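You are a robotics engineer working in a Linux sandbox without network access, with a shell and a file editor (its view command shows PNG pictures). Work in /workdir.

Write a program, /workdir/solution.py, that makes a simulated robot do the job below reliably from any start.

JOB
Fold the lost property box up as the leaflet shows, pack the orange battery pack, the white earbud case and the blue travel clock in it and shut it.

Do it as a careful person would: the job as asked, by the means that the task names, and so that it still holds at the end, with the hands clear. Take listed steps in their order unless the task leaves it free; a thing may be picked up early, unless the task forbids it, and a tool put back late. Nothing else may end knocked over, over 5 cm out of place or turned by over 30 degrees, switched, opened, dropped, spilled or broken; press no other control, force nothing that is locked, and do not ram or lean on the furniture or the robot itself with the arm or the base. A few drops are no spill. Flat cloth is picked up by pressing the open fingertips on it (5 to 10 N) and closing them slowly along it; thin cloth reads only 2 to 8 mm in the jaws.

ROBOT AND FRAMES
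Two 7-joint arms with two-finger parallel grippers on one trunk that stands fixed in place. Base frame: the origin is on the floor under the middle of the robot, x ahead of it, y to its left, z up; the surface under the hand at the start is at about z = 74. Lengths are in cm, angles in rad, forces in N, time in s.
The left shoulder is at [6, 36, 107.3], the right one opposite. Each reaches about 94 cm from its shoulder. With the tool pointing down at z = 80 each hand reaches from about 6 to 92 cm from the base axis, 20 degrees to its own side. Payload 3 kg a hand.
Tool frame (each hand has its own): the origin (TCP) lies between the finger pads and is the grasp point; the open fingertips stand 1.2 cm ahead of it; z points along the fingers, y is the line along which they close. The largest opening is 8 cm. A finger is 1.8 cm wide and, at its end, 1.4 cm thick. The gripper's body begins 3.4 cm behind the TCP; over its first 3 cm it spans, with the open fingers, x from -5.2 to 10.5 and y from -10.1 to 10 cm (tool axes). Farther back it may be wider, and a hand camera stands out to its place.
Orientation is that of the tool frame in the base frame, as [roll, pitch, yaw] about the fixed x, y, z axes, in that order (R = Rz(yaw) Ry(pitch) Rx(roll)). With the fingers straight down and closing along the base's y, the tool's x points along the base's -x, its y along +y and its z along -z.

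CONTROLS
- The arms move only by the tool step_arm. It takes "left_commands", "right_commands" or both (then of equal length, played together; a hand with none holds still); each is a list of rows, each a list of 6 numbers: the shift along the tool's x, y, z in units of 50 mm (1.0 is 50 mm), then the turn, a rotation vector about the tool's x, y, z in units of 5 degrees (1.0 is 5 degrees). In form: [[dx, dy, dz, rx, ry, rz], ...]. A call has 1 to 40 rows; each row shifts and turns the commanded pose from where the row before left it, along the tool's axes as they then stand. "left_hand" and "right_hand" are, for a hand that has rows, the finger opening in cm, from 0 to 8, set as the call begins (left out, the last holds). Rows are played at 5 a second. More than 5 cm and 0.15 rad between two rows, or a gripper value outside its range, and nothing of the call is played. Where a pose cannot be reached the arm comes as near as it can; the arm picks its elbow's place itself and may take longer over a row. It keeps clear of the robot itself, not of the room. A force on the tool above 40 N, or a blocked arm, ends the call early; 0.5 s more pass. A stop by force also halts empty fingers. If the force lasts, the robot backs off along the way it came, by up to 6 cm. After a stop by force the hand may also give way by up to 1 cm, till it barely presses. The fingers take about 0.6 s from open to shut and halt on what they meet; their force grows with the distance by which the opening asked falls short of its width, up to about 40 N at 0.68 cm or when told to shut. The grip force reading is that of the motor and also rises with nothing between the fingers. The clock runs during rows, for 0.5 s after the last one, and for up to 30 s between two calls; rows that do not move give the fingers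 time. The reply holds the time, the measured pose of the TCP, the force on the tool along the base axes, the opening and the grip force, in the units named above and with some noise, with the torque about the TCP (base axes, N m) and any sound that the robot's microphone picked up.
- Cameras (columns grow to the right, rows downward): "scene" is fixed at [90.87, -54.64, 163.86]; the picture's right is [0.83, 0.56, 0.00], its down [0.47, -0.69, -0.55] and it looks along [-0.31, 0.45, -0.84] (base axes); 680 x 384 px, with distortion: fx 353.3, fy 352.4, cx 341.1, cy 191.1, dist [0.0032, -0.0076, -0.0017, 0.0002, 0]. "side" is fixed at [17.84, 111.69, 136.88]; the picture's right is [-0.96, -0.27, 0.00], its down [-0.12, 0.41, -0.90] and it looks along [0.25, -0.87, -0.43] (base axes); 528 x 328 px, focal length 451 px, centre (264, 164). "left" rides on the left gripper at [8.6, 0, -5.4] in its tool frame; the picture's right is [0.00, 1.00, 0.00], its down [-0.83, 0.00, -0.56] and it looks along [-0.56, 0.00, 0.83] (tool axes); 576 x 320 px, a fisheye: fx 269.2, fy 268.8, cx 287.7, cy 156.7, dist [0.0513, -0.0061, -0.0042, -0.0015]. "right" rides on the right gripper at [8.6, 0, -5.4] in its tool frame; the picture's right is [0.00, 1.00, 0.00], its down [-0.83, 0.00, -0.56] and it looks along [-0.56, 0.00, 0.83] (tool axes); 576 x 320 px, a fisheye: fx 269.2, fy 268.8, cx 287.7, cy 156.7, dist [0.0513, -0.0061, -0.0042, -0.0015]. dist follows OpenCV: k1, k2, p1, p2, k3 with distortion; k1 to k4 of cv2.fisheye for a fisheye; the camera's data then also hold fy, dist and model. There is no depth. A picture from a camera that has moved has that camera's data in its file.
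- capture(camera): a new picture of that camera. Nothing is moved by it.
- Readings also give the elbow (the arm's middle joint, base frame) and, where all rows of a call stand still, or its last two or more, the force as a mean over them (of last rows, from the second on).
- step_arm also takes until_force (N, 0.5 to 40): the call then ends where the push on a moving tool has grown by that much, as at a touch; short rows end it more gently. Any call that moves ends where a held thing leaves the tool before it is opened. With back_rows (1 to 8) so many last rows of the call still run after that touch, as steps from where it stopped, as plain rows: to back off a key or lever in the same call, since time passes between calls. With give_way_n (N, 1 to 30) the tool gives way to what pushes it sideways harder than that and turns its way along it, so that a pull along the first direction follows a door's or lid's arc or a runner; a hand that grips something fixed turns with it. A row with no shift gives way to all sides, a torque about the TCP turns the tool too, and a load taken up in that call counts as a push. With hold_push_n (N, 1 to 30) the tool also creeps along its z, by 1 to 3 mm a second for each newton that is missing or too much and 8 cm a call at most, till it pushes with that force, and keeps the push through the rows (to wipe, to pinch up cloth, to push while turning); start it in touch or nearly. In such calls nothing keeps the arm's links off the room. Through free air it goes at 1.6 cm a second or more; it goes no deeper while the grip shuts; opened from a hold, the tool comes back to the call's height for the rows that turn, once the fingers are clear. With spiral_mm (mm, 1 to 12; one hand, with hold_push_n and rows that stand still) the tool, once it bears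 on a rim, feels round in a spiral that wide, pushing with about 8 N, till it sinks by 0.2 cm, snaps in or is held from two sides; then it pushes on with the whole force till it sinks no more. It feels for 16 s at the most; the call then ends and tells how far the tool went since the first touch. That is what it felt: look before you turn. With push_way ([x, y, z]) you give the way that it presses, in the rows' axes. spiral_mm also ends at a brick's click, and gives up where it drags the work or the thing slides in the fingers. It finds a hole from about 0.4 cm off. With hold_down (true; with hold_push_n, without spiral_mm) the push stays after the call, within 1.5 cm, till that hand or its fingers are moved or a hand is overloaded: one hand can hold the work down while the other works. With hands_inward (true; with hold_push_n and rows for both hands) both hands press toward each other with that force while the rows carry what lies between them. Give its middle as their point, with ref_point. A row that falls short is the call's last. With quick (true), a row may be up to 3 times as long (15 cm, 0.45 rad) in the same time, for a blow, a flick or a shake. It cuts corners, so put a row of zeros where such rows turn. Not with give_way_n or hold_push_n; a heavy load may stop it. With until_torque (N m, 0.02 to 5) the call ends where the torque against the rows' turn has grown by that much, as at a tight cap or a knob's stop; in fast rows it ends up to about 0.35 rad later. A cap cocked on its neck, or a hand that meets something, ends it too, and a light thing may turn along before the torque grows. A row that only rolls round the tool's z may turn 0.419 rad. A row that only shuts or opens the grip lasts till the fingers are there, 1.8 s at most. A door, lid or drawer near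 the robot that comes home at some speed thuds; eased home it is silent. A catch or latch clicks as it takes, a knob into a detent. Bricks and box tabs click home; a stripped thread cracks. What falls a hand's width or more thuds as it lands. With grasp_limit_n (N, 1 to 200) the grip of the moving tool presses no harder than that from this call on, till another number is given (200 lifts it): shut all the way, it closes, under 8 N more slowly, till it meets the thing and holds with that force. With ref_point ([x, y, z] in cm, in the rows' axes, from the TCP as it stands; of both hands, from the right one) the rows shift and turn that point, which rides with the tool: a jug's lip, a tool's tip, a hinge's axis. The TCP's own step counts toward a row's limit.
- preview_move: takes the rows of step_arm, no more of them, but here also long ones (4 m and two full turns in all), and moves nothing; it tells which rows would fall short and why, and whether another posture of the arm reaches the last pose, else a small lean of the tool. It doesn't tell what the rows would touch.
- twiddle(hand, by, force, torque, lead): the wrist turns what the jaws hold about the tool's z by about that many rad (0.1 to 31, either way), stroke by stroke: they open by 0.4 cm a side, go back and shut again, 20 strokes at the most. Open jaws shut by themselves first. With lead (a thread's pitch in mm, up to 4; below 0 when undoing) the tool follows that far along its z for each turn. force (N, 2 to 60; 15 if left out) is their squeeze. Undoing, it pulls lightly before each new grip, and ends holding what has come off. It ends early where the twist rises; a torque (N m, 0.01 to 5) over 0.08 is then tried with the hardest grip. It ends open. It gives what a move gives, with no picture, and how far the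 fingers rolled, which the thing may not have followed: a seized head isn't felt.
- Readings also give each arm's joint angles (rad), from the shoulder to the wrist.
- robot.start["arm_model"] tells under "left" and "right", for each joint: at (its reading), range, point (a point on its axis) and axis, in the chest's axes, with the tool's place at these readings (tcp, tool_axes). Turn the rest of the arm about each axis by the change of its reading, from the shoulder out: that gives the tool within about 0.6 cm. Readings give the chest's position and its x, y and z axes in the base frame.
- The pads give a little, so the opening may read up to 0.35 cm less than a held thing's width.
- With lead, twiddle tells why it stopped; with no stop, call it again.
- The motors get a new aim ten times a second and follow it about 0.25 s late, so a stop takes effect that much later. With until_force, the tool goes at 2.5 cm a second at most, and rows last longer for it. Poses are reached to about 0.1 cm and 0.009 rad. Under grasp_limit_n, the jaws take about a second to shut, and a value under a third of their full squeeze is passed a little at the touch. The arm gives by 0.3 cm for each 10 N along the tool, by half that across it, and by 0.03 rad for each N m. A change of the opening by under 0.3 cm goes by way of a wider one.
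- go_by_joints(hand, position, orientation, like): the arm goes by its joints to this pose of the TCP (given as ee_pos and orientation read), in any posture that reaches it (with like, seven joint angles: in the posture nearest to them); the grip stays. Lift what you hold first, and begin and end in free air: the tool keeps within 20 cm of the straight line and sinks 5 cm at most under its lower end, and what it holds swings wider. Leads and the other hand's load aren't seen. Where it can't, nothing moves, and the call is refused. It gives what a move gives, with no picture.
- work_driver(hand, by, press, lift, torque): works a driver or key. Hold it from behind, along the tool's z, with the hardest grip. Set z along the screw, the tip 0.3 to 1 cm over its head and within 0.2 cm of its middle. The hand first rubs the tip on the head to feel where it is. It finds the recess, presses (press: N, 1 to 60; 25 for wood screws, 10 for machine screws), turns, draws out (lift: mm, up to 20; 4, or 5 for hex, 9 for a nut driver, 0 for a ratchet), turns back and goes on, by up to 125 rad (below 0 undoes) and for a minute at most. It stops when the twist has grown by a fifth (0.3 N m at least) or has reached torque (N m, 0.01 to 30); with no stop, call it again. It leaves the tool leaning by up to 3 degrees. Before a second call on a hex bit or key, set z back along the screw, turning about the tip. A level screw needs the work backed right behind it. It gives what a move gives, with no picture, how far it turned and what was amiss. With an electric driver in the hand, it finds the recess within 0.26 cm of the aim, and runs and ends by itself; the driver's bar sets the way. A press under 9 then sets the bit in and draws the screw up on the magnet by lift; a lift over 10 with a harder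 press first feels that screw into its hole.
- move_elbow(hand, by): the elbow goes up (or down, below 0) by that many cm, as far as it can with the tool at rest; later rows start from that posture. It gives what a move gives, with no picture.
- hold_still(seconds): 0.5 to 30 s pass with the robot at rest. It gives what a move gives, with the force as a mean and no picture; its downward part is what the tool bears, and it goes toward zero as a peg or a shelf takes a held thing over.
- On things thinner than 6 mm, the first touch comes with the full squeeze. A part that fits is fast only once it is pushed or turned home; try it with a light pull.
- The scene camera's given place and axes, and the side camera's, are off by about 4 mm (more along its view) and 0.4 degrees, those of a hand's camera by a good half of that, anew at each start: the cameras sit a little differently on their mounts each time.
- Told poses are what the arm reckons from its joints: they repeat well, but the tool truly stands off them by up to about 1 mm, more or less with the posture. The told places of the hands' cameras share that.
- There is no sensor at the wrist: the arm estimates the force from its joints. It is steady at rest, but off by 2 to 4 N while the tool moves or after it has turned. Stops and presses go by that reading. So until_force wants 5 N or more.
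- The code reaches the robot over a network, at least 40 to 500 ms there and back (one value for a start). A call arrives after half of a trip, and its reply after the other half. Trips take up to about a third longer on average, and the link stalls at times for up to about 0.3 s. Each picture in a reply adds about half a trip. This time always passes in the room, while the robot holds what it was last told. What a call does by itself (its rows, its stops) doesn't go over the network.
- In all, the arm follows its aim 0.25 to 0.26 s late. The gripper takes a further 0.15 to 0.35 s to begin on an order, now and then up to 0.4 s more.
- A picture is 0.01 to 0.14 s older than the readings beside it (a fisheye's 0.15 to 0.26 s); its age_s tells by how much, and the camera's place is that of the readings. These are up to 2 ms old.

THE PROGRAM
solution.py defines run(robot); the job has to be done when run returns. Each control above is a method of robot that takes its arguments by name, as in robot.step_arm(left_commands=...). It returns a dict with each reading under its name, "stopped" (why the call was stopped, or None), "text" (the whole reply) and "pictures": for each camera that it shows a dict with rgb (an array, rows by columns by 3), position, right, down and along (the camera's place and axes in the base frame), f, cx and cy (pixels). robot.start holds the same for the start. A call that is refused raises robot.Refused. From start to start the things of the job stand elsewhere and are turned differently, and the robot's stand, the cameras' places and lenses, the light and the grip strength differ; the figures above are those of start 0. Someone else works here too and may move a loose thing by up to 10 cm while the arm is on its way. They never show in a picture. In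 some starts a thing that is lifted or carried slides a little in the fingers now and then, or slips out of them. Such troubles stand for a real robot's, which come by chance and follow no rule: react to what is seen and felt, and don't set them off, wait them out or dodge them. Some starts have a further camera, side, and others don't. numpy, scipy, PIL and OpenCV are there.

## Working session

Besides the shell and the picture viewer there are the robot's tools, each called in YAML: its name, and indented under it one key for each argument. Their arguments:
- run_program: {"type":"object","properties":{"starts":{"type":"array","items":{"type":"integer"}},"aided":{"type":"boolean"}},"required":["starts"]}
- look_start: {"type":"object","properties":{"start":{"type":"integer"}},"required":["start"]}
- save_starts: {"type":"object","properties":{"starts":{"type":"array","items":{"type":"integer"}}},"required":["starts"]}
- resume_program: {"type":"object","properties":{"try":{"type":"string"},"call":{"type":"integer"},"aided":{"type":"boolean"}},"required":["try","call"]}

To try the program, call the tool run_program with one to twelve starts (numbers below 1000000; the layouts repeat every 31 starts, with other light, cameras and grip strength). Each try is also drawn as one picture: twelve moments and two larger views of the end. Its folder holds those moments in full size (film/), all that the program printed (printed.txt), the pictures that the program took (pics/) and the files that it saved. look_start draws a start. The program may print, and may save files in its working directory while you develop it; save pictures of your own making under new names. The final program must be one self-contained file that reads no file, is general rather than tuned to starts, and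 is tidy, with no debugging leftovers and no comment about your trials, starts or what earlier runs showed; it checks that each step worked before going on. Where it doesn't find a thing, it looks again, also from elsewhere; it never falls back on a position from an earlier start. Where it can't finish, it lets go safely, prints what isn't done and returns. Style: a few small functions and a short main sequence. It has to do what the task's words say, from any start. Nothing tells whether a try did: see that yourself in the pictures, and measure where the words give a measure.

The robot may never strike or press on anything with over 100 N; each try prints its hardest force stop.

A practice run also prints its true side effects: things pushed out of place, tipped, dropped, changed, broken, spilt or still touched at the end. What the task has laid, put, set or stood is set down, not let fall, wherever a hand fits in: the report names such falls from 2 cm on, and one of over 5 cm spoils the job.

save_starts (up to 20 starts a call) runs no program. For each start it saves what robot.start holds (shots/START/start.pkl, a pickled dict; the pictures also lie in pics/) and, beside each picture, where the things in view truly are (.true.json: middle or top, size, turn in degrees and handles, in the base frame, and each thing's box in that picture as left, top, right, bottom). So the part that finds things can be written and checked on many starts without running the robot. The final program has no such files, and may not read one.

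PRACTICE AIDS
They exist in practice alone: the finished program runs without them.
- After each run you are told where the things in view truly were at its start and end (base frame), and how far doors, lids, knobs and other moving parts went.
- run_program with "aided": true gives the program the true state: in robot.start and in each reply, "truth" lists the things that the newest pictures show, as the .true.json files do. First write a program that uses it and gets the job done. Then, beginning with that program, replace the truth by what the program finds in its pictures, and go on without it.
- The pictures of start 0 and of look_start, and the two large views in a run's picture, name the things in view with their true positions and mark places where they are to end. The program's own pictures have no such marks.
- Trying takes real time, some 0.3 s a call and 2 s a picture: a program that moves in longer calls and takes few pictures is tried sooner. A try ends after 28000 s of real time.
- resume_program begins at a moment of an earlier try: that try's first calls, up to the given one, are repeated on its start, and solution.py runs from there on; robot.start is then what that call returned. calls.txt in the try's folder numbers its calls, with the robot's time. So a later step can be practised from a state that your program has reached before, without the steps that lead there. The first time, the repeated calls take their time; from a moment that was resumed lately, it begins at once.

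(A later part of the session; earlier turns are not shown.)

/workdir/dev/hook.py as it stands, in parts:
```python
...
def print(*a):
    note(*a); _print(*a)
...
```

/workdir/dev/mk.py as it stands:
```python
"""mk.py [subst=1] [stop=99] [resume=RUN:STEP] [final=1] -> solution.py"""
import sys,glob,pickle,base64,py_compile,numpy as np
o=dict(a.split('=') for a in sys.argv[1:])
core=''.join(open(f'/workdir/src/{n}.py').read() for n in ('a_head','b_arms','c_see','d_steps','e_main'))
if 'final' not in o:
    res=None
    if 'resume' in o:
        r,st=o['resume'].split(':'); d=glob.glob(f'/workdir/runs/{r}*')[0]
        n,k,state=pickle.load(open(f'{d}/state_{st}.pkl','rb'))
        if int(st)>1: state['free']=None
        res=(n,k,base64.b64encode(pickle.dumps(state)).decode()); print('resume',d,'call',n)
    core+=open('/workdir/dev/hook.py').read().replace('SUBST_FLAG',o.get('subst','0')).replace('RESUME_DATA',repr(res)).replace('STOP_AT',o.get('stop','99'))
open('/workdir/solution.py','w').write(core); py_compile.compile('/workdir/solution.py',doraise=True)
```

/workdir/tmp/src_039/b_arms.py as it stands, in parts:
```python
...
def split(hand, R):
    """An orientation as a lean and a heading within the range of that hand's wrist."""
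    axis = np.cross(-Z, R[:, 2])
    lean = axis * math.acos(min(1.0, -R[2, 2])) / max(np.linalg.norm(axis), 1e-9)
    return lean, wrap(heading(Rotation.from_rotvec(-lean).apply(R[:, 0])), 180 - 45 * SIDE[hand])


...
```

run_program:
  starts: [124,125,128,129,130,131]

```text
start 124: the program ran to its end; ended at 1036 s after 497 calls; force stops 0; side effects: none; picture: runs/053_start124/film.png
truly, at the start (base frame, cm): lost property box middle [49.7, 7.8, 74.1], turned -168.0 degrees; orange battery pack middle [46.3, -35.9, 75.0], turned 117.0 degrees; lost property box inside top [49.7, 7.7, 74.2], turned -168.0 degrees; white earbud case middle [62.0, -49.9, 75.1], turned -145.0 degrees; blue travel clock middle [64.1, 34.8, 74.9], turned 67.0 degrees; lost property box lid flap middle [56.4, -23.5, 74.1], turned to 0.0 degrees (shut 90.0, open 0.0); lost property box front wall middle [47.4, 18.7, 74.1], turned to -0.0 degrees (shut 90.0, open 0.0); lost property box wall top middle [46.8, 21.4, 74.1], turned to -0.0 degrees (shut 90.0, open 0.0); lost property box left front ear middle [59.3, 21.3, 74.1], turned to -0.0 degrees (shut 90.0, open 0.0); lost property box inner wall middle [46.2, 24.2, 74.1], turned to -0.0 degrees (shut 90.0, open 0.0); lost property box right lid wing middle [43.3, -16.2, 74.1], turned to 0.0 degrees (shut 90.0, open 0.0); lost property box lid middle [54.3, -13.5, 74.1], turned to 0.0 degrees (shut 90.0, open 0.0); lost property box left side middle [61.7, 10.4, 74.1], turned to 0.0 degrees (shut 90.0, open 0.0); lost property box right front ear middle [35.5, 16.2, 74.1], turned to -0.0 degrees (shut 90.0, open 0.0); lost property box left lid wing middle [65.4, -11.5, 74.1], turned to 0.0 degrees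 (shut 90.0, open 0.0); lost property box right side middle [37.8, 5.3, 74.1], turned to 0.0 degrees (shut 90.0, open 0.0)
truly, at the end (base frame, cm): lost property box middle [49.1, 17.0, 74.1], turned -180.0 degrees; orange battery pack middle [49.3, 12.2, 75.2], turned -177.0 degrees; lost property box inside top [49.1, 16.8, 74.2], turned -180.0 degrees; white earbud case middle [53.6, 19.1, 75.3], turned -180.0 degrees; blue travel clock middle [44.4, 18.9, 75.1], turned 91.0 degrees; lost property box wall top middle [49.0, 25.2, 79.3], turned to 86.2 degrees (shut 90.0, open 0.0); lost property box back wall middle [49.2, 8.4, 76.7], turned to 87.7 degrees (shut 90.0, open 0.0); lost property box front wall middle [49.0, 25.4, 76.7], turned to 89.5 degrees (shut 90.0, open 0.0); lost property box lid flap middle [49.0, 24.6, 77.0], turned to 87.4 degrees (shut 90.0, open 0.0); lost property box inner wall middle [49.0, 24.9, 76.8], turned to 93.0 degrees (shut 90.0, open 0.0); lost property box left front ear middle [55.7, 25.3, 76.7], turned to 89.6 degrees (shut 90.0, open 0.0); lost property box left back ear middle [56.0, 8.8, 76.7], turned to 89.5 degrees (shut 90.0, open 0.0); lost property box right front ear middle [42.3, 25.2, 76.7], turned to 89.6 degrees (shut 90.0, open 0.0); lost property box right back ear middle [42.3, 8.7, 76.7], turned to 89.5 degrees (shut 90.0, open 0.0); lost property box lid middle [49.1, 16.4, 79.3], turned to 92.5 degrees (shut 90.0, open 0.0); lost property box left lid wing middle [58.2, 16.9, 77.2], turned to 93.6 degrees (shut 90.0, open 0.0)
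truly, parts that move: lost property box lid flap turns from 90 (shut) to 0 (open) degrees: 0 at the start, -2.2 to 119 on the way, 87.4 at the end; lost property box front wall turns from 90 (shut) to 0 (open) degrees: -0 at the start, -0 to 90.6 on the way, 89.5 at the end; lost property box wall top turns from 90 (shut) to 0 (open) degrees: -0 at the start, -0 to 99.3 on the way, 86.2 at the end; lost property box left front ear turns from 90 (shut) to 0 (open) degrees: -0 at the start, -50.5 to 139.5 on the way, 89.6 at the end; lost property box inner wall turns from 90 (shut) to 0 (open) degrees: -0 at the start, -0 to 105.8 on the way, 93 at the end; lost property box right lid wing turns from 90 (shut) to 0 (open) degrees: 0 at the start, 0 to 158.5 on the way, 92.6 at the end; lost property box lid turns from 90 (shut) to 0 (open) degrees: 0 at the start, -0.6 to 92.5 on the way, 92.5 at the end; lost property box left side turns from 90 (shut) to 0 (open) degrees: 0 at the start, -0.1 to 155.4 on the way, 90.2 at the end
moving the blue travel clock aside: the fingers met something beside the blue travel clock
The box is folded, packed and shut.

start 125: the program ran to its end; ended at 1110 s after 503 calls; force stops 1, the hardest at 40 N; side effects: none; picture: runs/053_start125/film.png
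truly, at the start (base frame, cm): lost property box middle [68.5, 1.4, 74.1], turned 172.0 degrees; orange battery pack middle [60.3, -35.3, 75.1], turned 73.0 degrees; lost property box inside top [68.5, 1.3, 74.2], turned 172.0 degrees; white earbud case middle [75.1, -40.8, 75.1], turned 144.0 degrees; blue travel clock middle [61.1, 40.8, 74.9], turned 138.0 degrees; lost property box right lid wing middle [54.2, -19.0, 74.1], turned to 0.0 degrees (shut 90.0, open 0.0); lost property box lid flap middle [64.0, -30.4, 74.1], turned to -0.0 degrees (shut 90.0, open 0.0); lost property box lid middle [65.5, -20.2, 74.1], turned to -0.0 degrees (shut 90.0, open 0.0); lost property box right back ear middle [54.9, -7.8, 74.1], turned to 0.0 degrees (shut 90.0, open 0.0); lost property box back wall middle [67.0, -9.6, 74.1], turned to -0.0 degrees (shut 90.0, open 0.0); lost property box left lid wing middle [76.6, -22.1, 74.1], turned to 0.0 degrees (shut 90.0, open 0.0); lost property box right front ear middle [58.0, 14.1, 74.1], turned to 0.0 degrees (shut 90.0, open 0.0); lost property box inner wall middle [70.9, 17.9, 74.1], turned to -0.0 degrees (shut 90.0, open 0.0); lost property box wall top middle [70.5, 15.2, 74.1], turned to -0.0 degrees (shut 90.0, open 0.0); lost property box front wall middle [70.1, 12.4, 74.1], turned to -0.0 degrees (shut 90.0, open 0.0); lost property box right side middle [56.4, 3.1, 74.1], turned to 0.0 degrees (shut 90.0, open 0.0)
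truly, at the end (base frame, cm): lost property box middle [63.5, 17.0, 74.1], turned -179.0 degrees; orange battery pack middle [63.7, 12.1, 75.2], turned 3.0 degrees; lost property box inside top [63.5, 16.9, 74.2], turned -179.0 degrees; white earbud case middle [68.0, 19.1, 75.3], turned -179.0 degrees; blue travel clock middle [58.8, 18.7, 75.1], turned 180.0 degrees; lost property box wall top middle [63.3, 25.3, 79.3], turned to 85.4 degrees (shut 90.0, open 0.0); lost property box lid flap middle [63.4, 24.6, 77.1], turned to 87.7 degrees (shut 90.0, open 0.0); lost property box back wall middle [63.7, 8.4, 76.7], turned to 87.7 degrees (shut 90.0, open 0.0); lost property box front wall middle [63.3, 25.5, 76.7], turned to 89.5 degrees (shut 90.0, open 0.0); lost property box inner wall middle [63.3, 25.0, 76.8], turned to 93.8 degrees (shut 90.0, open 0.0); lost property box left front ear middle [70.0, 25.4, 76.7], turned to 89.6 degrees (shut 90.0, open 0.0); lost property box left back ear middle [70.5, 8.9, 76.7], turned to 89.5 degrees (shut 90.0, open 0.0); lost property box right front ear middle [56.6, 25.1, 76.7], turned to 89.6 degrees (shut 90.0, open 0.0); lost property box right back ear middle [56.8, 8.6, 76.7], turned to 89.5 degrees (shut 90.0, open 0.0); lost property box lid middle [63.5, 16.4, 79.3], turned to 92.1 degrees (shut 90.0, open 0.0); lost property box left lid wing middle [72.6, 17.0, 77.3], turned to 94.1 degrees (shut 90.0, open 0.0)
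truly, parts that move: lost property box right lid wing turns from 90 (shut) to 0 (open) degrees: 0 at the start, 0 to 157.1 on the way, 92.1 at the end; lost property box lid flap turns from 90 (shut) to 0 (open) degrees: -0 at the start, -2.3 to 119.4 on the way, 87.7 at the end; lost property box lid turns from 90 (shut) to 0 (open) degrees: -0 at the start, -0.4 to 92.1 on the way, 92.1 at the end; lost property box right back ear turns from 90 (shut) to 0 (open) degrees: 0 at the start, -38.5 to 158.7 on the way, 89.5 at the end; lost property box back wall turns from 90 (shut) to 0 (open) degrees: -0 at the start, -1.2 to 90.5 on the way, 87.7 at the end; lost property box left lid wing turns from 90 (shut) to 0 (open) degrees: 0 at the start, -0.1 to 160.6 on the way, 94.1 at the end; lost property box right front ear turns from 90 (shut) to 0 (open) degrees: 0 at the start, -35.5 to 140.1 on the way, 89.6 at the end; lost property box inner wall turns from 90 (shut) to 0 (open) degrees: -0 at the start, -0.1 to 108.9 on the way, 93.8 at the end
The box is folded, packed and shut.

start 128: the program ran to its end; ended at 1138 s after 503 calls; force stops 0; side effects: none; picture: runs/053_start128/film.png
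truly, at the start (base frame, cm): lost property box middle [65.6, -3.8, 74.1], turned -171.0 degrees; orange battery pack middle [78.1, -29.5, 75.2], turned 101.0 degrees; lost property box inside top [65.7, -3.9, 74.2], turned -171.0 degrees; white earbud case middle [55.1, -33.8, 75.2], turned -54.0 degrees; blue travel clock middle [61.8, 34.0, 74.9], turned -132.0 degrees; lost property box right lid wing middle [57.9, -27.4, 74.1], turned to -0.0 degrees (shut 90.0, open 0.0); lost property box right back ear middle [55.3, -16.5, 74.1], turned to 0.0 degrees (shut 90.0, open 0.0); lost property box inner wall middle [63.0, 12.7, 74.1], turned to -0.0 degrees (shut 90.0, open 0.0); lost property box wall top middle [63.5, 10.0, 74.1], turned to -0.0 degrees (shut 90.0, open 0.0); lost property box right front ear middle [51.9, 5.3, 74.1], turned to -0.0 degrees (shut 90.0, open 0.0); lost property box front wall middle [63.9, 7.2, 74.1], turned to -0.0 degrees (shut 90.0, open 0.0); lost property box lid middle [69.0, -25.3, 74.1], turned to -0.0 degrees (shut 90.0, open 0.0); lost property box back wall middle [67.4, -14.7, 74.1], turned to -0.0 degrees (shut 90.0, open 0.0); lost property box right side middle [53.6, -5.7, 74.1], turned to -0.0 degrees (shut 90.0, open 0.0); lost property box lid flap middle [70.7, -35.5, 74.1], turned to 0.0 degrees (shut 90.0, open 0.0); lost property box left front ear middle [75.9, 9.1, 74.1], turned to 0.0 degrees (shut 90.0, open 0.0)
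truly, at the end (base frame, cm): lost property box middle [58.6, 17.0, 74.1], turned -179.0 degrees; orange battery pack middle [58.6, 12.1, 75.2], turned -178.0 degrees; lost property box inside top [58.6, 16.9, 74.2], turned -179.0 degrees; white earbud case middle [63.0, 18.9, 75.3], turned 1.0 degrees; blue travel clock middle [53.9, 18.8, 75.1], turned -89.0 degrees; lost property box wall top middle [58.5, 25.3, 79.3], turned to 84.5 degrees (shut 90.0, open 0.0); lost property box back wall middle [58.7, 8.5, 76.7], turned to 87.7 degrees (shut 90.0, open 0.0); lost property box front wall middle [58.5, 25.5, 76.7], turned to 89.5 degrees (shut 90.0, open 0.0); lost property box lid flap middle [58.5, 24.7, 77.1], turned to 87.5 degrees (shut 90.0, open 0.0); lost property box inner wall middle [58.5, 25.0, 76.8], turned to 94.7 degrees (shut 90.0, open 0.0); lost property box left front ear middle [65.2, 25.4, 76.7], turned to 89.6 degrees (shut 90.0, open 0.0); lost property box left back ear middle [65.6, 8.9, 76.7], turned to 89.5 degrees (shut 90.0, open 0.0); lost property box right back ear middle [51.9, 8.7, 76.7], turned to 89.6 degrees (shut 90.0, open 0.0); lost property box right front ear middle [51.8, 25.2, 76.7], turned to 89.6 degrees (shut 90.0, open 0.0); lost property box lid middle [58.6, 16.5, 79.3], turned to 92.4 degrees (shut 90.0, open 0.0); lost property box left lid wing middle [67.7, 17.0, 77.2], turned to 94.9 degrees (shut 90.0, open 0.0)
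truly, parts that move: lost property box right lid wing turns from 90 (shut) to 0 (open) degrees: -0 at the start, -0 to 157.6 on the way, 92 at the end; lost property box right back ear turns from 90 (shut) to 0 (open) degrees: 0 at the start, -39.1 to 159.1 on the way, 89.6 at the end; lost property box inner wall turns from 90 (shut) to 0 (open) degrees: -0 at the start, -0 to 109.7 on the way, 94.7 at the end; lost property box wall top turns from 90 (shut) to 0 (open) degrees: -0 at the start, -0 to 99.3 on the way, 84.5 at the end; lost property box right front ear turns from 90 (shut) to 0 (open) degrees: -0 at the start, -35.3 to 140.9 on the way, 89.6 at the end; lost property box front wall turns from 90 (shut) to 0 (open) degrees: -0 at the start, -0 to 90.6 on the way, 89.5 at the end; lost property box lid turns from 90 (shut) to 0 (open) degrees: -0 at the start, -0.9 to 92.4 on the way, 92.4 at the end; lost property box back wall turns from 90 (shut) to 0 (open) degrees: -0 at the start, -2.2 to 90.5 on the way, 87.7 at the end
The box is folded, packed and shut.

start 129: the program ran to its end; ended at 1184 s after 486 calls; force stops 0; side effects: none; picture: runs/053_start129/film.png
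truly, at the start (base frame, cm): lost property box middle [59.8, 7.4, 74.1], turned -165.0 degrees; orange battery pack middle [62.5, -32.7, 75.0], turned -149.0 degrees; lost property box inside top [59.8, 7.3, 74.2], turned -165.0 degrees; white earbud case middle [53.3, -27.5, 75.1], turned -90.0 degrees; blue travel clock middle [70.3, 37.9, 74.9], turned 2.0 degrees; lost property box right front ear middle [45.1, 15.0, 74.1], turned to -0.0 degrees (shut 90.0, open 0.0); lost property box inner wall middle [55.4, 23.5, 74.1], turned to -0.0 degrees (shut 90.0, open 0.0); lost property box wall top middle [56.1, 20.8, 74.1], turned to -0.0 degrees (shut 90.0, open 0.0); lost property box front wall middle [56.8, 18.1, 74.1], turned to -0.0 degrees (shut 90.0, open 0.0); lost property box right side middle [48.0, 4.2, 74.1], turned to 0.0 degrees (shut 90.0, open 0.0); lost property box left front ear middle [68.6, 21.4, 74.1], turned to -0.0 degrees (shut 90.0, open 0.0); lost property box lid flap middle [68.2, -23.5, 74.1], turned to 0.0 degrees (shut 90.0, open 0.0); lost property box right lid wing middle [54.7, -16.9, 74.1], turned to 0.0 degrees (shut 90.0, open 0.0); lost property box left side middle [71.5, 10.6, 74.1], turned to 0.0 degrees (shut 90.0, open 0.0); lost property box lid middle [65.5, -13.6, 74.1], turned to 0.0 degrees (shut 90.0, open 0.0); lost property box right back ear middle [50.9, -6.4, 74.1], turned to 0.0 degrees (shut 90.0, open 0.0)
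truly, at the end (base frame, cm): lost property box middle [58.7, 17.1, 74.1], turned -180.0 degrees; orange battery pack middle [58.7, 12.0, 75.2], turned -178.0 degrees; lost property box inside top [58.7, 17.0, 74.2], turned -180.0 degrees; white earbud case middle [63.2, 18.8, 75.3], turned 0.0 degrees; blue travel clock middle [54.1, 18.8, 75.1], turned 2.0 degrees; lost property box wall top middle [58.7, 25.3, 79.3], turned to 85.3 degrees (shut 90.0, open 0.0); lost property box lid flap middle [58.7, 24.7, 77.1], turned to 87.6 degrees (shut 90.0, open 0.0); lost property box back wall middle [58.7, 8.5, 76.7], turned to 87.7 degrees (shut 90.0, open 0.0); lost property box front wall middle [58.7, 25.6, 76.7], turned to 89.5 degrees (shut 90.0, open 0.0); lost property box inner wall middle [58.7, 25.1, 76.8], turned to 93.9 degrees (shut 90.0, open 0.0); lost property box left front ear middle [65.3, 25.3, 76.6], turned to 89.6 degrees (shut 90.0, open 0.0); lost property box left back ear middle [65.5, 8.8, 76.6], turned to 89.5 degrees (shut 90.0, open 0.0); lost property box right front ear middle [52.0, 25.3, 76.7], turned to 89.6 degrees (shut 90.0, open 0.0); lost property box right back ear middle [51.9, 8.8, 76.7], turned to 89.5 degrees (shut 90.0, open 0.0); lost property box lid middle [58.7, 16.5, 79.3], turned to 92.2 degrees (shut 90.0, open 0.0); lost property box left lid wing middle [67.8, 16.9, 77.3], turned to 95.2 degrees (shut 90.0, open 0.0)
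truly, parts that move: lost property box right front ear turns from 90 (shut) to 0 (open) degrees: -0 at the start, -36 to 140.8 on the way, 89.6 at the end; lost property box inner wall turns from 90 (shut) to 0 (open) degrees: -0 at the start, -0 to 106 on the way, 93.9 at the end; lost property box wall top turns from 90 (shut) to 0 (open) degrees: -0 at the start, -0 to 99.6 on the way, 85.3 at the end; lost property box front wall turns from 90 (shut) to 0 (open) degrees: -0 at the start, -0 to 90.6 on the way, 89.5 at the end; lost property box right side turns from 90 (shut) to 0 (open) degrees: 0 at the start, 0 to 152.1 on the way, 90 at the end; lost property box left front ear turns from 90 (shut) to 0 (open) degrees: -0 at the start, -49.1 to 146.3 on the way, 89.6 at the end; lost property box lid flap turns from 90 (shut) to 0 (open) degrees: 0 at the start, -0.6 to 122.4 on the way, 87.6 at the end; lost property box right lid wing turns from 90 (shut) to 0 (open) degrees: 0 at the start, 0 to 159.5 on the way, 93.7 at the end
The box is folded, packed and shut.

start 130: the program ran to its end; ended at 1333 s after 594 calls; force stops 1, the hardest at 40 N; side effects: none; picture: runs/053_start130/film.png
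truly, at the start (base frame, cm): lost property box middle [65.6, -3.0, 74.1], turned 178.0 degrees; orange battery pack middle [66.9, -49.6, 75.0], turned -17.0 degrees; lost property box inside top [65.6, -3.1, 74.2], turned 178.0 degrees; white earbud case middle [71.8, -37.5, 75.3], turned 125.0 degrees; blue travel clock middle [62.4, 25.5, 74.9], turned -118.0 degrees; lost property box right front ear middle [53.9, 8.7, 74.1], turned to -0.0 degrees (shut 90.0, open 0.0); lost property box right side middle [53.4, -2.5, 74.1], turned to -0.0 degrees (shut 90.0, open 0.0); lost property box wall top middle [66.1, 10.9, 74.1], turned to -0.0 degrees (shut 90.0, open 0.0); lost property box inner wall middle [66.3, 13.7, 74.1], turned to -0.0 degrees (shut 90.0, open 0.0); lost property box front wall middle [66.0, 8.1, 74.1], turned to -0.0 degrees (shut 90.0, open 0.0); lost property box lid flap middle [64.3, -35.0, 74.1], turned to -0.0 degrees (shut 90.0, open 0.0); lost property box right lid wing middle [53.4, -24.6, 74.1], turned to 0.0 degrees (shut 90.0, open 0.0); lost property box lid middle [64.7, -24.7, 74.1], turned to 0.0 degrees (shut 90.0, open 0.0); lost property box right back ear middle [53.0, -13.5, 74.1], turned to 0.0 degrees (shut 90.0, open 0.0); lost property box left front ear middle [78.2, 7.7, 74.1], turned to -0.0 degrees (shut 90.0, open 0.0); lost property box left lid wing middle [76.0, -25.6, 74.1], turned to 0.0 degrees (shut 90.0, open 0.0)
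truly, at the end (base frame, cm): lost property box middle [59.4, 17.9, 74.1], turned -174.0 degrees; orange battery pack middle [59.7, 18.7, 75.2], turned 13.0 degrees; lost property box inside top [59.4, 17.8, 74.2], turned -174.0 degrees; white earbud case middle [62.9, 23.9, 75.3], turned -174.0 degrees; blue travel clock middle [54.2, 22.6, 75.1], turned -84.0 degrees; lost property box wall top middle [58.5, 26.1, 79.4], turned to 78.0 degrees (shut 90.0, open 0.0); lost property box lid flap middle [58.6, 24.8, 79.0], turned to 75.4 degrees (shut 90.0, open 0.0); lost property box back wall middle [60.3, 8.7, 76.6], turned to 73.3 degrees (shut 90.0, open 0.0); lost property box lid middle [59.6, 16.0, 80.1], turned to 99.6 degrees (shut 90.0, open 0.0); lost property box front wall middle [58.5, 26.3, 76.7], turned to 89.6 degrees (shut 90.0, open 0.0); lost property box inner wall middle [58.5, 25.8, 76.8], turned to 101.1 degrees (shut 90.0, open 0.0); lost property box left front ear middle [65.2, 26.8, 76.8], turned to 90.0 degrees (shut 90.0, open 0.0); lost property box right front ear middle [51.8, 25.4, 76.8], turned to 90.0 degrees (shut 90.0, open 0.0); lost property box left back ear middle [69.2, 13.4, 76.7], turned to 172.0 degrees (shut 90.0, open 0.0); lost property box left lid wing middle [67.9, 17.5, 78.2], turned to 111.8 degrees (shut 90.0, open 0.0); lost property box right back ear middle [50.7, 11.5, 76.7], turned to 172.0 degrees (shut 90.0, open 0.0)
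truly, parts that move: lost property box right front ear turns from 90 (shut) to 0 (open) degrees: -0 at the start, -42.9 to 141.4 on the way, 90 at the end; lost property box right side turns from 90 (shut) to 0 (open) degrees: -0 at the start, -0 to 153.8 on the way, 88.5 at the end; lost property box wall top turns from 90 (shut) to 0 (open) degrees: -0 at the start, -0.1 to 100.3 on the way, 78 at the end; lost property box inner wall turns from 90 (shut) to 0 (open) degrees: -0 at the start, -0.1 to 104.7 on the way, 101.1 at the end; lost property box front wall turns from 90 (shut) to 0 (open) degrees: -0 at the start, -0 to 90.6 on the way, 89.6 at the end; lost property box lid flap turns from 90 (shut) to 0 (open) degrees: -0 at the start, -18.5 to 120.3 on the way, 75.4 at the end; lost property box right lid wing turns from 90 (shut) to 0 (open) degrees: 0 at the start, 0 to 158.2 on the way, 111.7 at the end; lost property box lid turns from 90 (shut) to 0 (open) degrees: 0 at the start, -1 to 133 on the way, 99.6 at the end
moving the blue travel clock aside: the blue travel clock is not gripped where it was seen
close the lid: stopped in row 19 (left hand): the force on the tool passed its limit at 40 N (the readings are from after the stop); the commanded pose is now the measured one
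Stopped: could not press the lid shut. Not done: shutting the lid.

start 131: the program ran to its end; ended at 1227 s after 484 calls; force stops 0; side effects: none; picture: runs/053_start131/film.png
truly, at the start (base frame, cm): lost property box middle [69.6, 15.1, 74.1], turned -173.0 degrees; orange battery pack middle [76.6, -26.3, 75.0], turned -4.0 degrees; lost property box inside top [69.7, 15.0, 74.2], turned -173.0 degrees; white earbud case middle [73.4, -38.3, 75.1], turned -81.0 degrees; blue travel clock middle [63.2, 42.4, 74.9], turned -10.0 degrees; lost property box right lid wing middle [61.1, -8.2, 74.1], turned to 0.0 degrees (shut 90.0, open 0.0); lost property box lid flap middle [73.5, -16.7, 74.1], turned to 0.0 degrees (shut 90.0, open 0.0); lost property box right front ear middle [56.2, 24.7, 74.1], turned to -0.0 degrees (shut 90.0, open 0.0); lost property box lid middle [72.3, -6.5, 74.1], turned to 0.0 degrees (shut 90.0, open 0.0); lost property box right side middle [57.5, 13.6, 74.1], turned to 0.0 degrees (shut 90.0, open 0.0); lost property box inner wall middle [67.6, 31.7, 74.1], turned to -0.0 degrees (shut 90.0, open 0.0); lost property box wall top middle [68.0, 28.9, 74.1], turned to -0.0 degrees (shut 90.0, open 0.0); lost property box right back ear middle [58.9, 2.7, 74.1], turned to 0.0 degrees (shut 90.0, open 0.0); lost property box front wall middle [68.3, 26.1, 74.1], turned to -0.0 degrees (shut 90.0, open 0.0); lost property box back wall middle [71.0, 4.1, 74.1], turned to -0.0 degrees (shut 90.0, open 0.0); lost property box left lid wing middle [83.6, -5.5, 74.1], turned to 0.0 degrees (shut 90.0, open 0.0)
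truly, at the end (base frame, cm): lost property box middle [59.0, 17.0, 74.1], turned -178.0 degrees; orange battery pack middle [59.2, 12.3, 75.2], turned 2.0 degrees; lost property box inside top [59.0, 16.8, 74.2], turned -178.0 degrees; white earbud case middle [63.5, 19.1, 75.3], turned 1.0 degrees; blue travel clock middle [54.3, 19.0, 75.1], turned 1.0 degrees; lost property box wall top middle [58.7, 25.2, 79.3], turned to 85.5 degrees (shut 90.0, open 0.0); lost property box front wall middle [58.7, 25.4, 76.7], turned to 89.5 degrees (shut 90.0, open 0.0); lost property box back wall middle [59.2, 8.4, 76.7], turned to 87.7 degrees (shut 90.0, open 0.0); lost property box lid flap middle [58.7, 24.6, 77.0], turned to 87.3 degrees (shut 90.0, open 0.0); lost property box inner wall middle [58.7, 24.9, 76.8], turned to 93.7 degrees (shut 90.0, open 0.0); lost property box left front ear middle [65.4, 25.4, 76.7], turned to 89.6 degrees (shut 90.0, open 0.0); lost property box left back ear middle [66.1, 8.9, 76.7], turned to 89.5 degrees (shut 90.0, open 0.0); lost property box right front ear middle [52.0, 25.0, 76.7], turned to 89.6 degrees (shut 90.0, open 0.0); lost property box right back ear middle [52.4, 8.5, 76.7], turned to 89.5 degrees (shut 90.0, open 0.0); lost property box lid middle [59.0, 16.4, 79.3], turned to 92.5 degrees (shut 90.0, open 0.0); lost property box left lid wing middle [68.1, 17.0, 77.2], turned to 94.9 degrees (shut 90.0, open 0.0)
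truly, parts that move: lost property box right lid wing turns from 90 (shut) to 0 (open) degrees: 0 at the start, 0 to 155 on the way, 91.2 at the end; lost property box lid flap turns from 90 (shut) to 0 (open) degrees: 0 at the start, -2.3 to 119.2 on the way, 87.3 at the end; lost property box right front ear turns from 90 (shut) to 0 (open) degrees: -0 at the start, -38.5 to 141.6 on the way, 89.6 at the end; lost property box lid turns from 90 (shut) to 0 (open) degrees: 0 at the start, -0.7 to 92.5 on the way, 92.5 at the end; lost property box right side turns from 90 (shut) to 0 (open) degrees: 0 at the start, 0 to 153.1 on the way, 89.9 at the end; lost property box inner wall turns from 90 (shut) to 0 (open) degrees: -0 at the start, -0 to 106.2 on the way, 93.7 at the end; lost property box wall top turns from 90 (shut) to 0 (open) degrees: -0 at the start, -0.1 to 100.1 on the way, 85.5 at the end; lost property box right back ear turns from 90 (shut) to 0 (open) degrees: 0 at the start, -41.1 to 157.4 on the way, 89.5 at the end
The box is folded, packed and shut.
```

View /workdir/runs/053_start130/film.png

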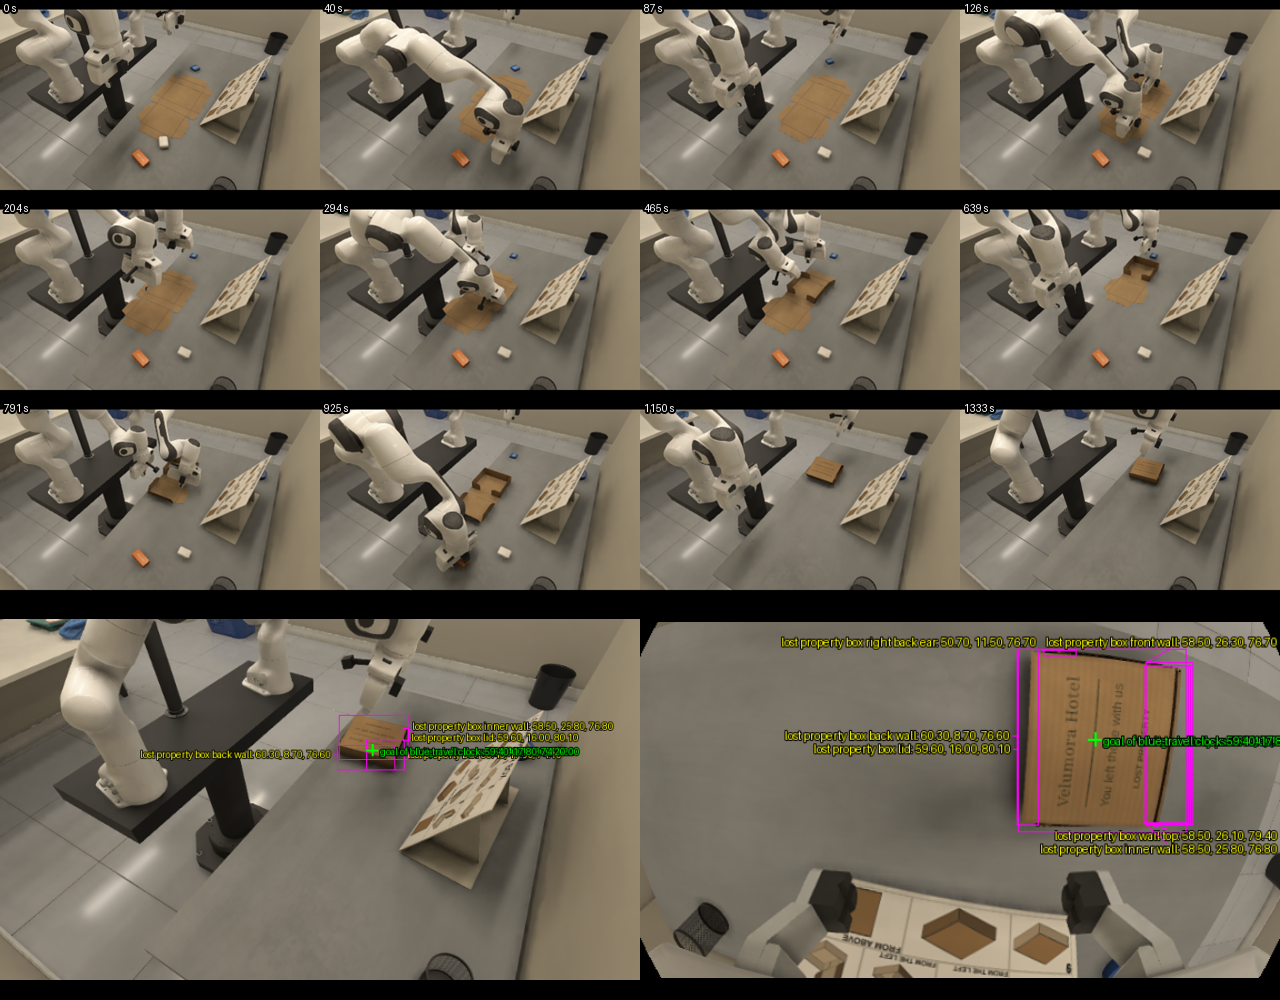

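```bash
cd /workdir; ls runs/053_start130; ls runs/053_start130/pics | tail -24 | tr '\n' ' '; echo; sed -n '465,560p' runs/053_start130/calls.txt | cut -c1-110 | awk '{printf "%s | ", $0} NR%2==0{print ""}' | cut -c1-200 | head -50
```

```text
calls.txt
film
film.png
pics
printed.txt
solution.py
585_left.json 585_left.png 587_right.json 587_right.png 593_left.json 593_left.png 595_right.json 595_right.png 613_left.json 613_left.png 615_right.json 615_right.png 624_left.json 624_left.png 626_right.json 626_right.png 636_left.json 636_left.png 638_right.json 638_right.png 647_left.json 647_left.png 649_right.json 649_right.png 
465 1034.6 s capture | 466 1036.8 s go_by_joints | 
467 1040.4 s step_arm | 468 1043.3 s step_arm | 
469 1044.8 s step_arm | 470 1046.9 s step_arm | 
471 1049.4 s step_arm | 472 1051.5 s step_arm | 
473 1053.2 s step_arm | 474 1054.5 s step_arm | 
475 1058.4 s step_arm | 476 1059.7 s hold_still | 
477 1059.8 s capture | 478 1061.2 s hold_still | 
479 1061.4 s capture | 480 1065.7 s step_arm | 
481 1070.0 s step_arm | 482 1071.9 s step_arm | 
483 1074.4 s step_arm | 484 1082.5 s step_arm | 
485 1088.0 s step_arm | 486 1089.9 s step_arm | 
487 1091.6 s step_arm | 488 1098.1 s step_arm | 
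489 1102.6 s step_arm | 490 1104.3 s step_arm | 
491 1106.0 s step_arm | 492 1108.0 s step_arm | 
493 1111.9 s step_arm | 494 1114.2 s step_arm | 
495 1116.3 s step_arm | 496 1117.8 s step_arm | 
497 1120.3 s step_arm | 498 1121.7 s step_arm | 
499 1123.0 s step_arm | 500 1126.9 s step_arm | 
501 1128.1 s hold_still | 502 1128.3 s capture | 
503 1129.7 s hold_still | 504 1130.0 s capture | 
505 1132.3 s go_by_joints | 506 1139.8 s hold_still | 
507 1140.7 s step_arm | 508 1141.6 s step_arm | 
509 1142.8 s hold_still | 510 1143.0 s capture | 
511 1144.3 s hold_still | 512 1144.5 s capture | 
513 1149.8 s step_arm | 514 1155.4 s step_arm | 
515 1161.5 s step_arm | 516 1165.8 s step_arm | 
517 1168.1 s step_arm | 518 1169.8 s step_arm | 
519 1170.8 s step_arm | 520 1172.9 s step_arm | 
521 1174.8 s step_arm | 522 1176.5 s step_arm | 
523 1177.4 s step_arm | 524 1181.0 s step_arm | 
525 1182.3 s hold_still | 526 1182.6 s capture | 
527 1183.9 s hold_still | 528 1184.1 s capture | 
529 1186.9 s go_by_joints | 530 1194.4 s hold_still | 
531 1195.3 s step_arm | 532 1196.6 s step_arm | 
533 1197.8 s hold_still | 534 1198.0 s capture | 
535 1199.3 s hold_still | 536 1199.5 s capture | 
537 1204.8 s step_arm | 538 1210.3 s step_arm | 
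539 1216.4 s step_arm | 540 1221.1 s step_arm | 
541 1222.8 s step_arm | 542 1224.5 s step_arm | 
543 1226.4 s step_arm | 544 1230.4 s step_arm | 
545 1232.7 s step_arm | 546 1234.8 s step_arm | 
547 1236.3 s step_arm | 548 1238.8 s step_arm | 
549 1240.1 s step_arm | 550 1241.4 s step_arm | 
551 1245.3 s step_arm | 552 1246.5 s hold_still | 
553 1246.7 s capture | 554 1248.0 s hold_still | 
555 1248.3 s capture | 556 1254.3 s step_arm | 
557 1258.6 s step_arm | 558 1261.6 s hold_still | 
559 1264.1 s step_arm | 560 1265.4 s step_arm | 
```

```bash
cd /workdir && ls runs/053_start130/pics/*.png | xargs -n1 basename | tail -24 | tr '\n' ' '; python3 - <<'E'
import cv2,glob,numpy as np
fs=sorted(glob.glob('/workdir/runs/053_start130/pics/*.png'))[-22:-10]
print([f[-13:] for f in fs])
ims=[]
for f in fs:
    i=cv2.imread(f); i=np.clip(i*(235/np.percentile(i,99)),0,255).astype(np.uint8); cv2.putText(i,f.split('/')[-1],(5,15),0,0.5,(0,255,255)); ims.append(i[:260])
cv2.imwrite('/workdir/tmp/a.png',np.vstack([np.hstack(ims[i:i+2]) for i in range(0,12,2)]))
E
```

```text
485_right.png 499_left.png 501_right.png 506_left.png 520_left.png 522_right.png 534_left.png 536_right.png 560_left.png 562_right.png 568_left.png 570_right.png 585_left.png 587_right.png 593_left.png 595_right.png 613_left.png 615_right.png 624_left.png 626_right.png 636_left.png 638_right.png 647_left.png 649_right.png ['501_right.png', '/506_left.png', '/520_left.png', '522_right.png', '/534_left.png', '536_right.png', '/560_left.png', '562_right.png', '/568_left.png', '570_right.png', '/585_left.png', '587_right.png']
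```

View /workdir/tmp/a.png

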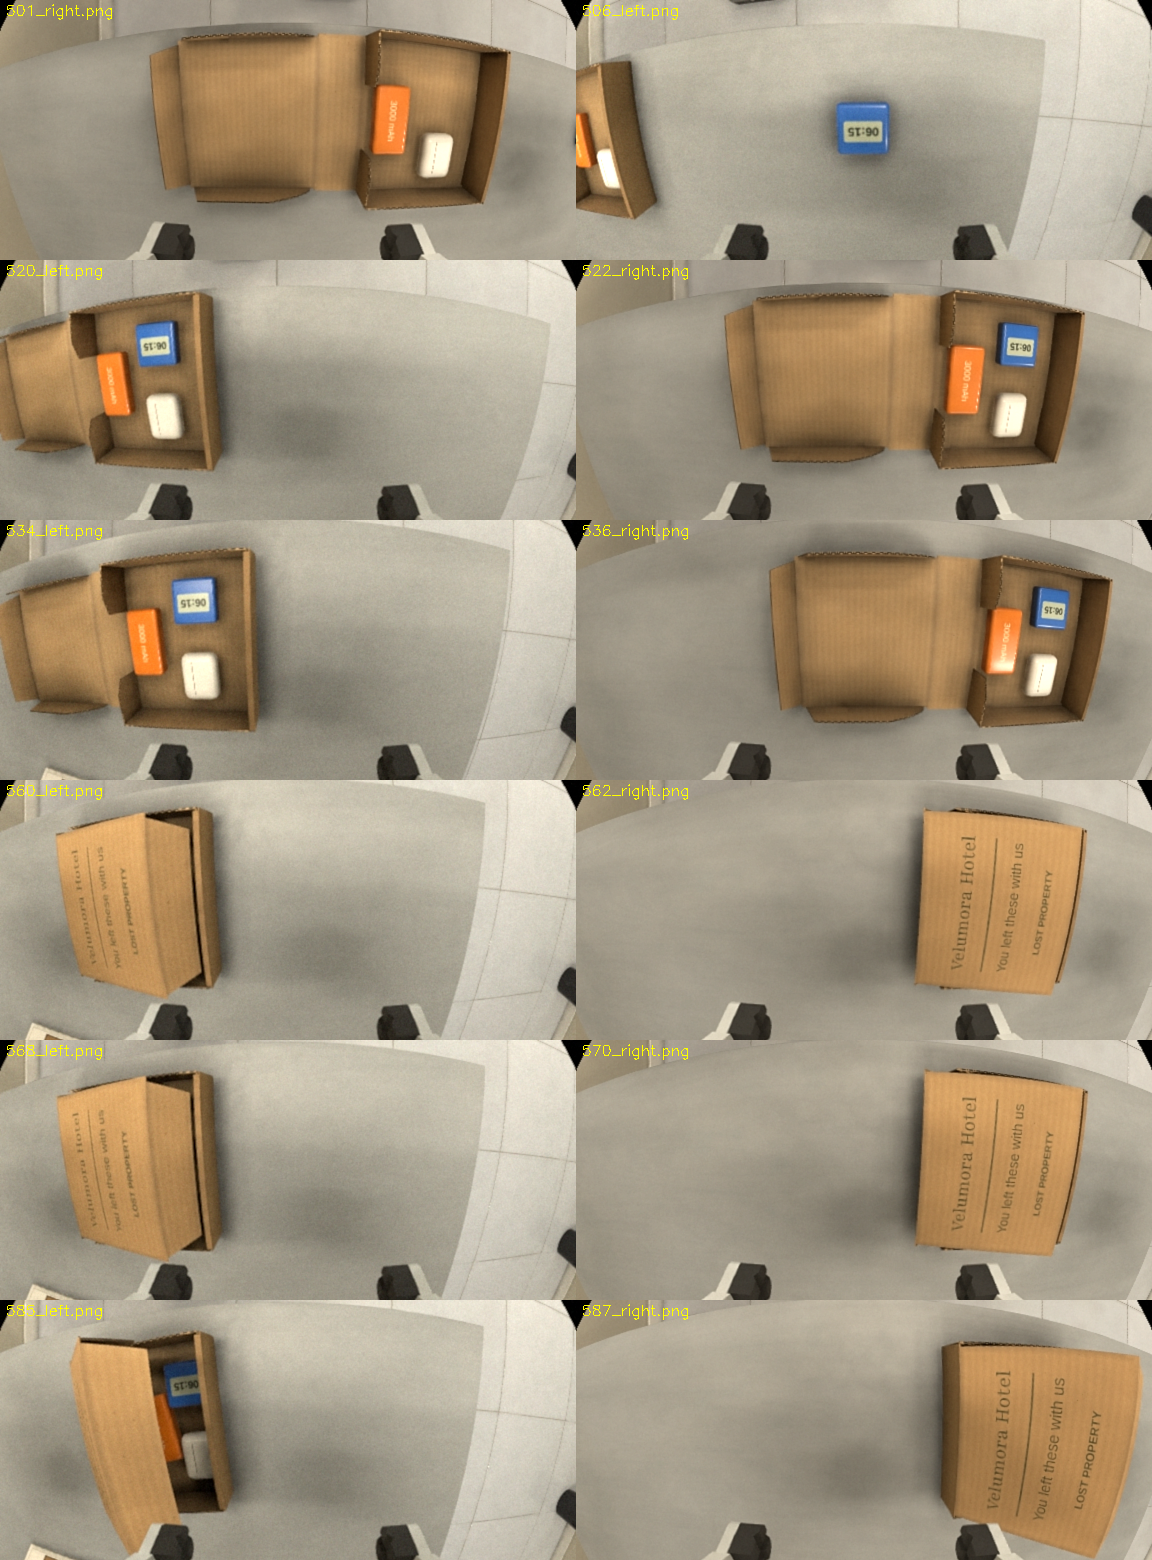

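```bash
cd /workdir && cat dev/x.py; cat dev/lg.py; python3 dev/mk.py
```

```text
"""x.py FILE: solution.py = core + hook helpers + experiment body (defines body(job))"""
import sys,subprocess
subprocess.run(['python3','/workdir/dev/mk.py']+sys.argv[2:],check=True)
s=open('/workdir/solution.py').read()
s+='''
def state(job, tag=''):
    t = true_box(); A = true_angles(t); ch = {n: a for n, a in A.items() if abs(a - LASTA.get(n, -99)) > 0.9}; LASTA.update(ch)
    r = job.arms.readings; h = (job.arms.last_moved or ['left'])[0]
    p, R = job.arms.pose(h)
    print(tag, (p + R[:, 2] * 1.2 - t.origin) @ t.axes, 'F', np.round(r[h + '_wrist_force']), r[h + '_gripper_width'], r[h + '_grasp_force'], *[f'{short(n)}={a:.0f}' for n, a in ch.items()])
'''+open(sys.argv[1]).read()+'''
def run(robot):
    robot.start = robot.hold_still(seconds=0.5)
    TRUTH.update({x['name']: x for x in robot.start.get('truth') or []})
    job = Job(robot); job.box = true_box() or Frame((59.1, 17), 91); job.angles = true_angles(job.box)
    try:
        body(job)
    except (Trouble, Unfinished) as e:
        print("FAILED", e)
    finally:
        pickle.dump((LOG, SHOTS), open('log.pkl', 'wb'))
        open('detail.txt', 'w').write('\\n'.join(DETAIL) + '\\n')
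'''
open('/workdir/solution.py','w').write(s)
"""lg.py RUN FROM TO: tool poses in the box frame, forces, true angles"""
exec(open('/workdir/dev/off.py').read())
d=sorted(glob.glob(f'runs/{sys.argv[1]}*'))[0]; L,S=load(d); a,b=int(sys.argv[2]),int(sys.argv[3]); T={}; last={}
def short(n): return ''.join(w[0] for w in n.split()).upper() if ' ' in n else n
for n,tag,name,args,r in L:
    T.update({x['name']:x for x in r.get('truth') or []})
    if not a<=n<=b or 'left_ee_pos' not in r or name=='capture': continue
    s={'truth':T}
    if 'lost property box' in T: box=tbox(s); A=tangles(s)
    else: x=[q for q in S if q['n']<=n and q['box']][-1]; box=Frame(*x['box']); A={}
    ch={k:v for k,v in A.items() if abs(v-last.get(k,-99))>1}; last.update(ch)
    out=f"{n} {tag.split('/')[-1][:14]}"
    for h in HANDS:
        if h+'_commands' in args or name!='step_arm':
            R=Rotation.from_euler('xyz',r[h+'_orientation']).as_matrix(); p=(vec(*r[h+'_ee_pos'])+R[:,2]*1.2-box.origin)@box.axes
            out+=f" {h[0]}{p.round(2)} F{(vec(*r[h+'_wrist_force'])@box.axes).round().astype(int)} w={r[h+'_gripper_width']}"
    print(out,*[f'{short(k)}={v:.0f}' for k,v in ch.items()],f'B={box.origin[:2]},{wrap(box.course):.0f}' if ch else '', (r['stopped'] or '')[:40])
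```

run_program:
  starts: [130]
  aided: true

```text
start 130: the program ran to its end; ended at 383 s after 193 calls; force stops 1, the hardest at 40 N; side effects: none; picture: runs/054_start130/film.png
truly, at the start (base frame, cm): lost property box middle [65.6, -3.0, 74.1], turned 178.0 degrees; orange battery pack middle [66.9, -49.6, 75.0], turned -17.0 degrees; lost property box inside top [65.6, -3.1, 74.2], turned 178.0 degrees; white earbud case middle [71.8, -37.5, 75.3], turned 125.0 degrees; blue travel clock middle [62.4, 25.5, 74.9], turned -118.0 degrees; lost property box right front ear middle [53.9, 8.7, 74.1], turned to -0.0 degrees (shut 90.0, open 0.0); lost property box right side middle [53.4, -2.5, 74.1], turned to -0.0 degrees (shut 90.0, open 0.0); lost property box wall top middle [66.1, 10.9, 74.1], turned to -0.0 degrees (shut 90.0, open 0.0); lost property box inner wall middle [66.3, 13.7, 74.1], turned to -0.0 degrees (shut 90.0, open 0.0); lost property box front wall middle [66.0, 8.1, 74.1], turned to -0.0 degrees (shut 90.0, open 0.0); lost property box lid flap middle [64.3, -35.0, 74.1], turned to -0.0 degrees (shut 90.0, open 0.0); lost property box right lid wing middle [53.4, -24.6, 74.1], turned to 0.0 degrees (shut 90.0, open 0.0); lost property box lid middle [64.7, -24.7, 74.1], turned to 0.0 degrees (shut 90.0, open 0.0); lost property box right back ear middle [53.0, -13.5, 74.1], turned to 0.0 degrees (shut 90.0, open 0.0); lost property box left front ear middle [78.2, 7.7, 74.1], turned to -0.0 degrees (shut 90.0, open 0.0); lost property box left lid wing middle [76.0, -25.6, 74.1], turned to 0.0 degrees (shut 90.0, open 0.0)
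truly, at the end (base frame, cm): lost property box middle [57.3, -3.6, 74.1], turned 167.0 degrees; orange battery pack middle [66.9, -49.6, 75.0], turned -17.0 degrees; lost property box inside top [57.2, -3.7, 74.2], turned 167.0 degrees; white earbud case middle [82.6, -37.3, 75.1], turned 178.0 degrees; blue travel clock middle [62.5, 39.4, 74.9], turned -90.0 degrees; lost property box right front ear middle [49.6, 9.6, 76.6], turned to -11.5 degrees (shut 90.0, open 0.0); lost property box right side middle [47.6, -1.3, 76.7], turned to 81.8 degrees (shut 90.0, open 0.0); lost property box front wall middle [59.8, 7.2, 74.1], turned to 0.1 degrees (shut 90.0, open 0.0); lost property box wall top middle [60.5, 9.9, 74.1], turned to -0.1 degrees (shut 90.0, open 0.0); lost property box inner wall middle [61.1, 12.6, 74.1], turned to -0.0 degrees (shut 90.0, open 0.0); lost property box right back ear middle [44.3, -11.7, 76.5], turned to -15.9 degrees (shut 90.0, open 0.0); lost property box back wall middle [54.7, -14.4, 74.2], turned to 1.4 degrees (shut 90.0, open 0.0); lost property box left front ear middle [71.6, 4.4, 74.6], turned to -0.2 degrees (shut 90.0, open 0.0); lost property box left side middle [69.1, -6.4, 74.7], turned to 12.4 degrees (shut 90.0, open 0.0); lost property box left back ear middle [66.5, -17.1, 74.8], turned to 3.4 degrees (shut 90.0, open 0.0); lost property box right lid wing middle [41.2, -22.5, 74.2], turned to 0.1 degrees (shut 90.0, open 0.0)
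truly, parts that move: lost property box right front ear turns from 90 (shut) to 0 (open) degrees: -0 at the start, -26.4 to -0 on the way, -11.5 at the end; lost property box right side turns from 90 (shut) to 0 (open) degrees: -0 at the start, -0 to 151.4 on the way, 81.8 at the end; lost property box wall top turns from 90 (shut) to 0 (open) degrees: -0 at the start, -0.1 to -0 on the way, -0.1 at the end; lost property box inner wall turns from 90 (shut) to 0 (open) degrees: -0 at the start, -0 to -0 on the way, -0 at the end; lost property box front wall turns from 90 (shut) to 0 (open) degrees: -0 at the start, -0.1 to 0.3 on the way, 0.1 at the end; lost property box lid flap turns from 90 (shut) to 0 (open) degrees: -0 at the start, -0 to 0.2 on the way, 0.2 at the end; lost property box right lid wing turns from 90 (shut) to 0 (open) degrees: 0 at the start, 0 to 0.2 on the way, 0.1 at the end; lost property box lid turns from 90 (shut) to 0 (open) degrees: 0 at the start, -2 to 4.7 on the way, -1.8 at the end
.0 cm
fold the near side up: the left hand fell short by 0.9 cm
  !![162] fold_sides/back_off: left hand out of reach, approached as far as the arm can: row 1 (row 1: joint 5, 6 at its end (1 is at the shoulder); short by 2.9 cm and 0.017 rad)
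while backing off: the left hand fell short by 8.2 cm
  !![166] fold_sides/look: left hand out of reach, approached as far as the arm can: row 1 (row 1: joint 5, 6 at its end (1 is at the shoulder); short by 1.8 cm and 0.0 rad)
looking for the box: the left hand fell short by 7.3 cm
  !![168] fold_sides/look/back_off: left hand out of reach, approached as far as the arm can: row 3 (row 3: joint 5, 6 at its end (1 is at the shoulder); short by 1.1 cm and 0.017 rad)
while backing off: the left hand fell short by 3.2 cm
  !![169] fold_sides/look/back_off: left hand out of reach, approached as far as the arm can: row 1 (row 1: joint 5, 6 at its end (1 is at the shoulder); short by 1.9 cm and 0.0 rad)
while backing off: the left hand fell short by 4.6 cm
  !![173] fold_sides/look: left hand out of reach, approached as far as the arm can: row 1 (row 1: joint 5, 6 at its end (1 is at the shoulder); short by 1.3 cm and 0.017 rad)
looking for the box: the left hand fell short by 3.6 cm
  !![175] fold_sides/look/back_off: left hand out of reach, approached as far as the arm can: row 3 (row 3: joint 5, 6 at its end (1 is at the shoulder); short by 1.1 cm and 0.017 rad)
while backing off: the left hand fell short by 3.1 cm
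  !![176] fold_sides/look/back_off: left hand out of reach, approached as far as the arm can: row 2 (row 2: joint 5, 6 at its end (1 is at the shoulder); short by 0.7 cm and 0.017 rad)
  !![181] fold_sides/look: left hand out of reach, approached as far as the arm can: row 1 (row 1: joint 5, 6 at its end (1 is at the shoulder); short by 0.8 cm and 0.122 rad)
looking for the box: the left hand fell short by 17.4 cm
  !![183] fold_sides/look/back_off: left hand out of reach, approached as far as the arm can: row 2 (row 2: joint 5, 6 at its end (1 is at the shoulder); short by 1.1 cm and 0.0 rad)
while backing off: the left hand fell short by 4.1 cm
Stopped: the box is not to be seen. Not done: the sides, the ears, the front wall, the back wall and the flap, the wings, packing, shutting the lid.
  !![192] back_off: left hand out of reach, approached as far as the arm can: row 2 (row 2: joint 5, 6 at its end (1 is at the shoulder); short by 1.1 cm and 0.0 rad)
while backing off: the left hand fell short by 4.2 cm
```

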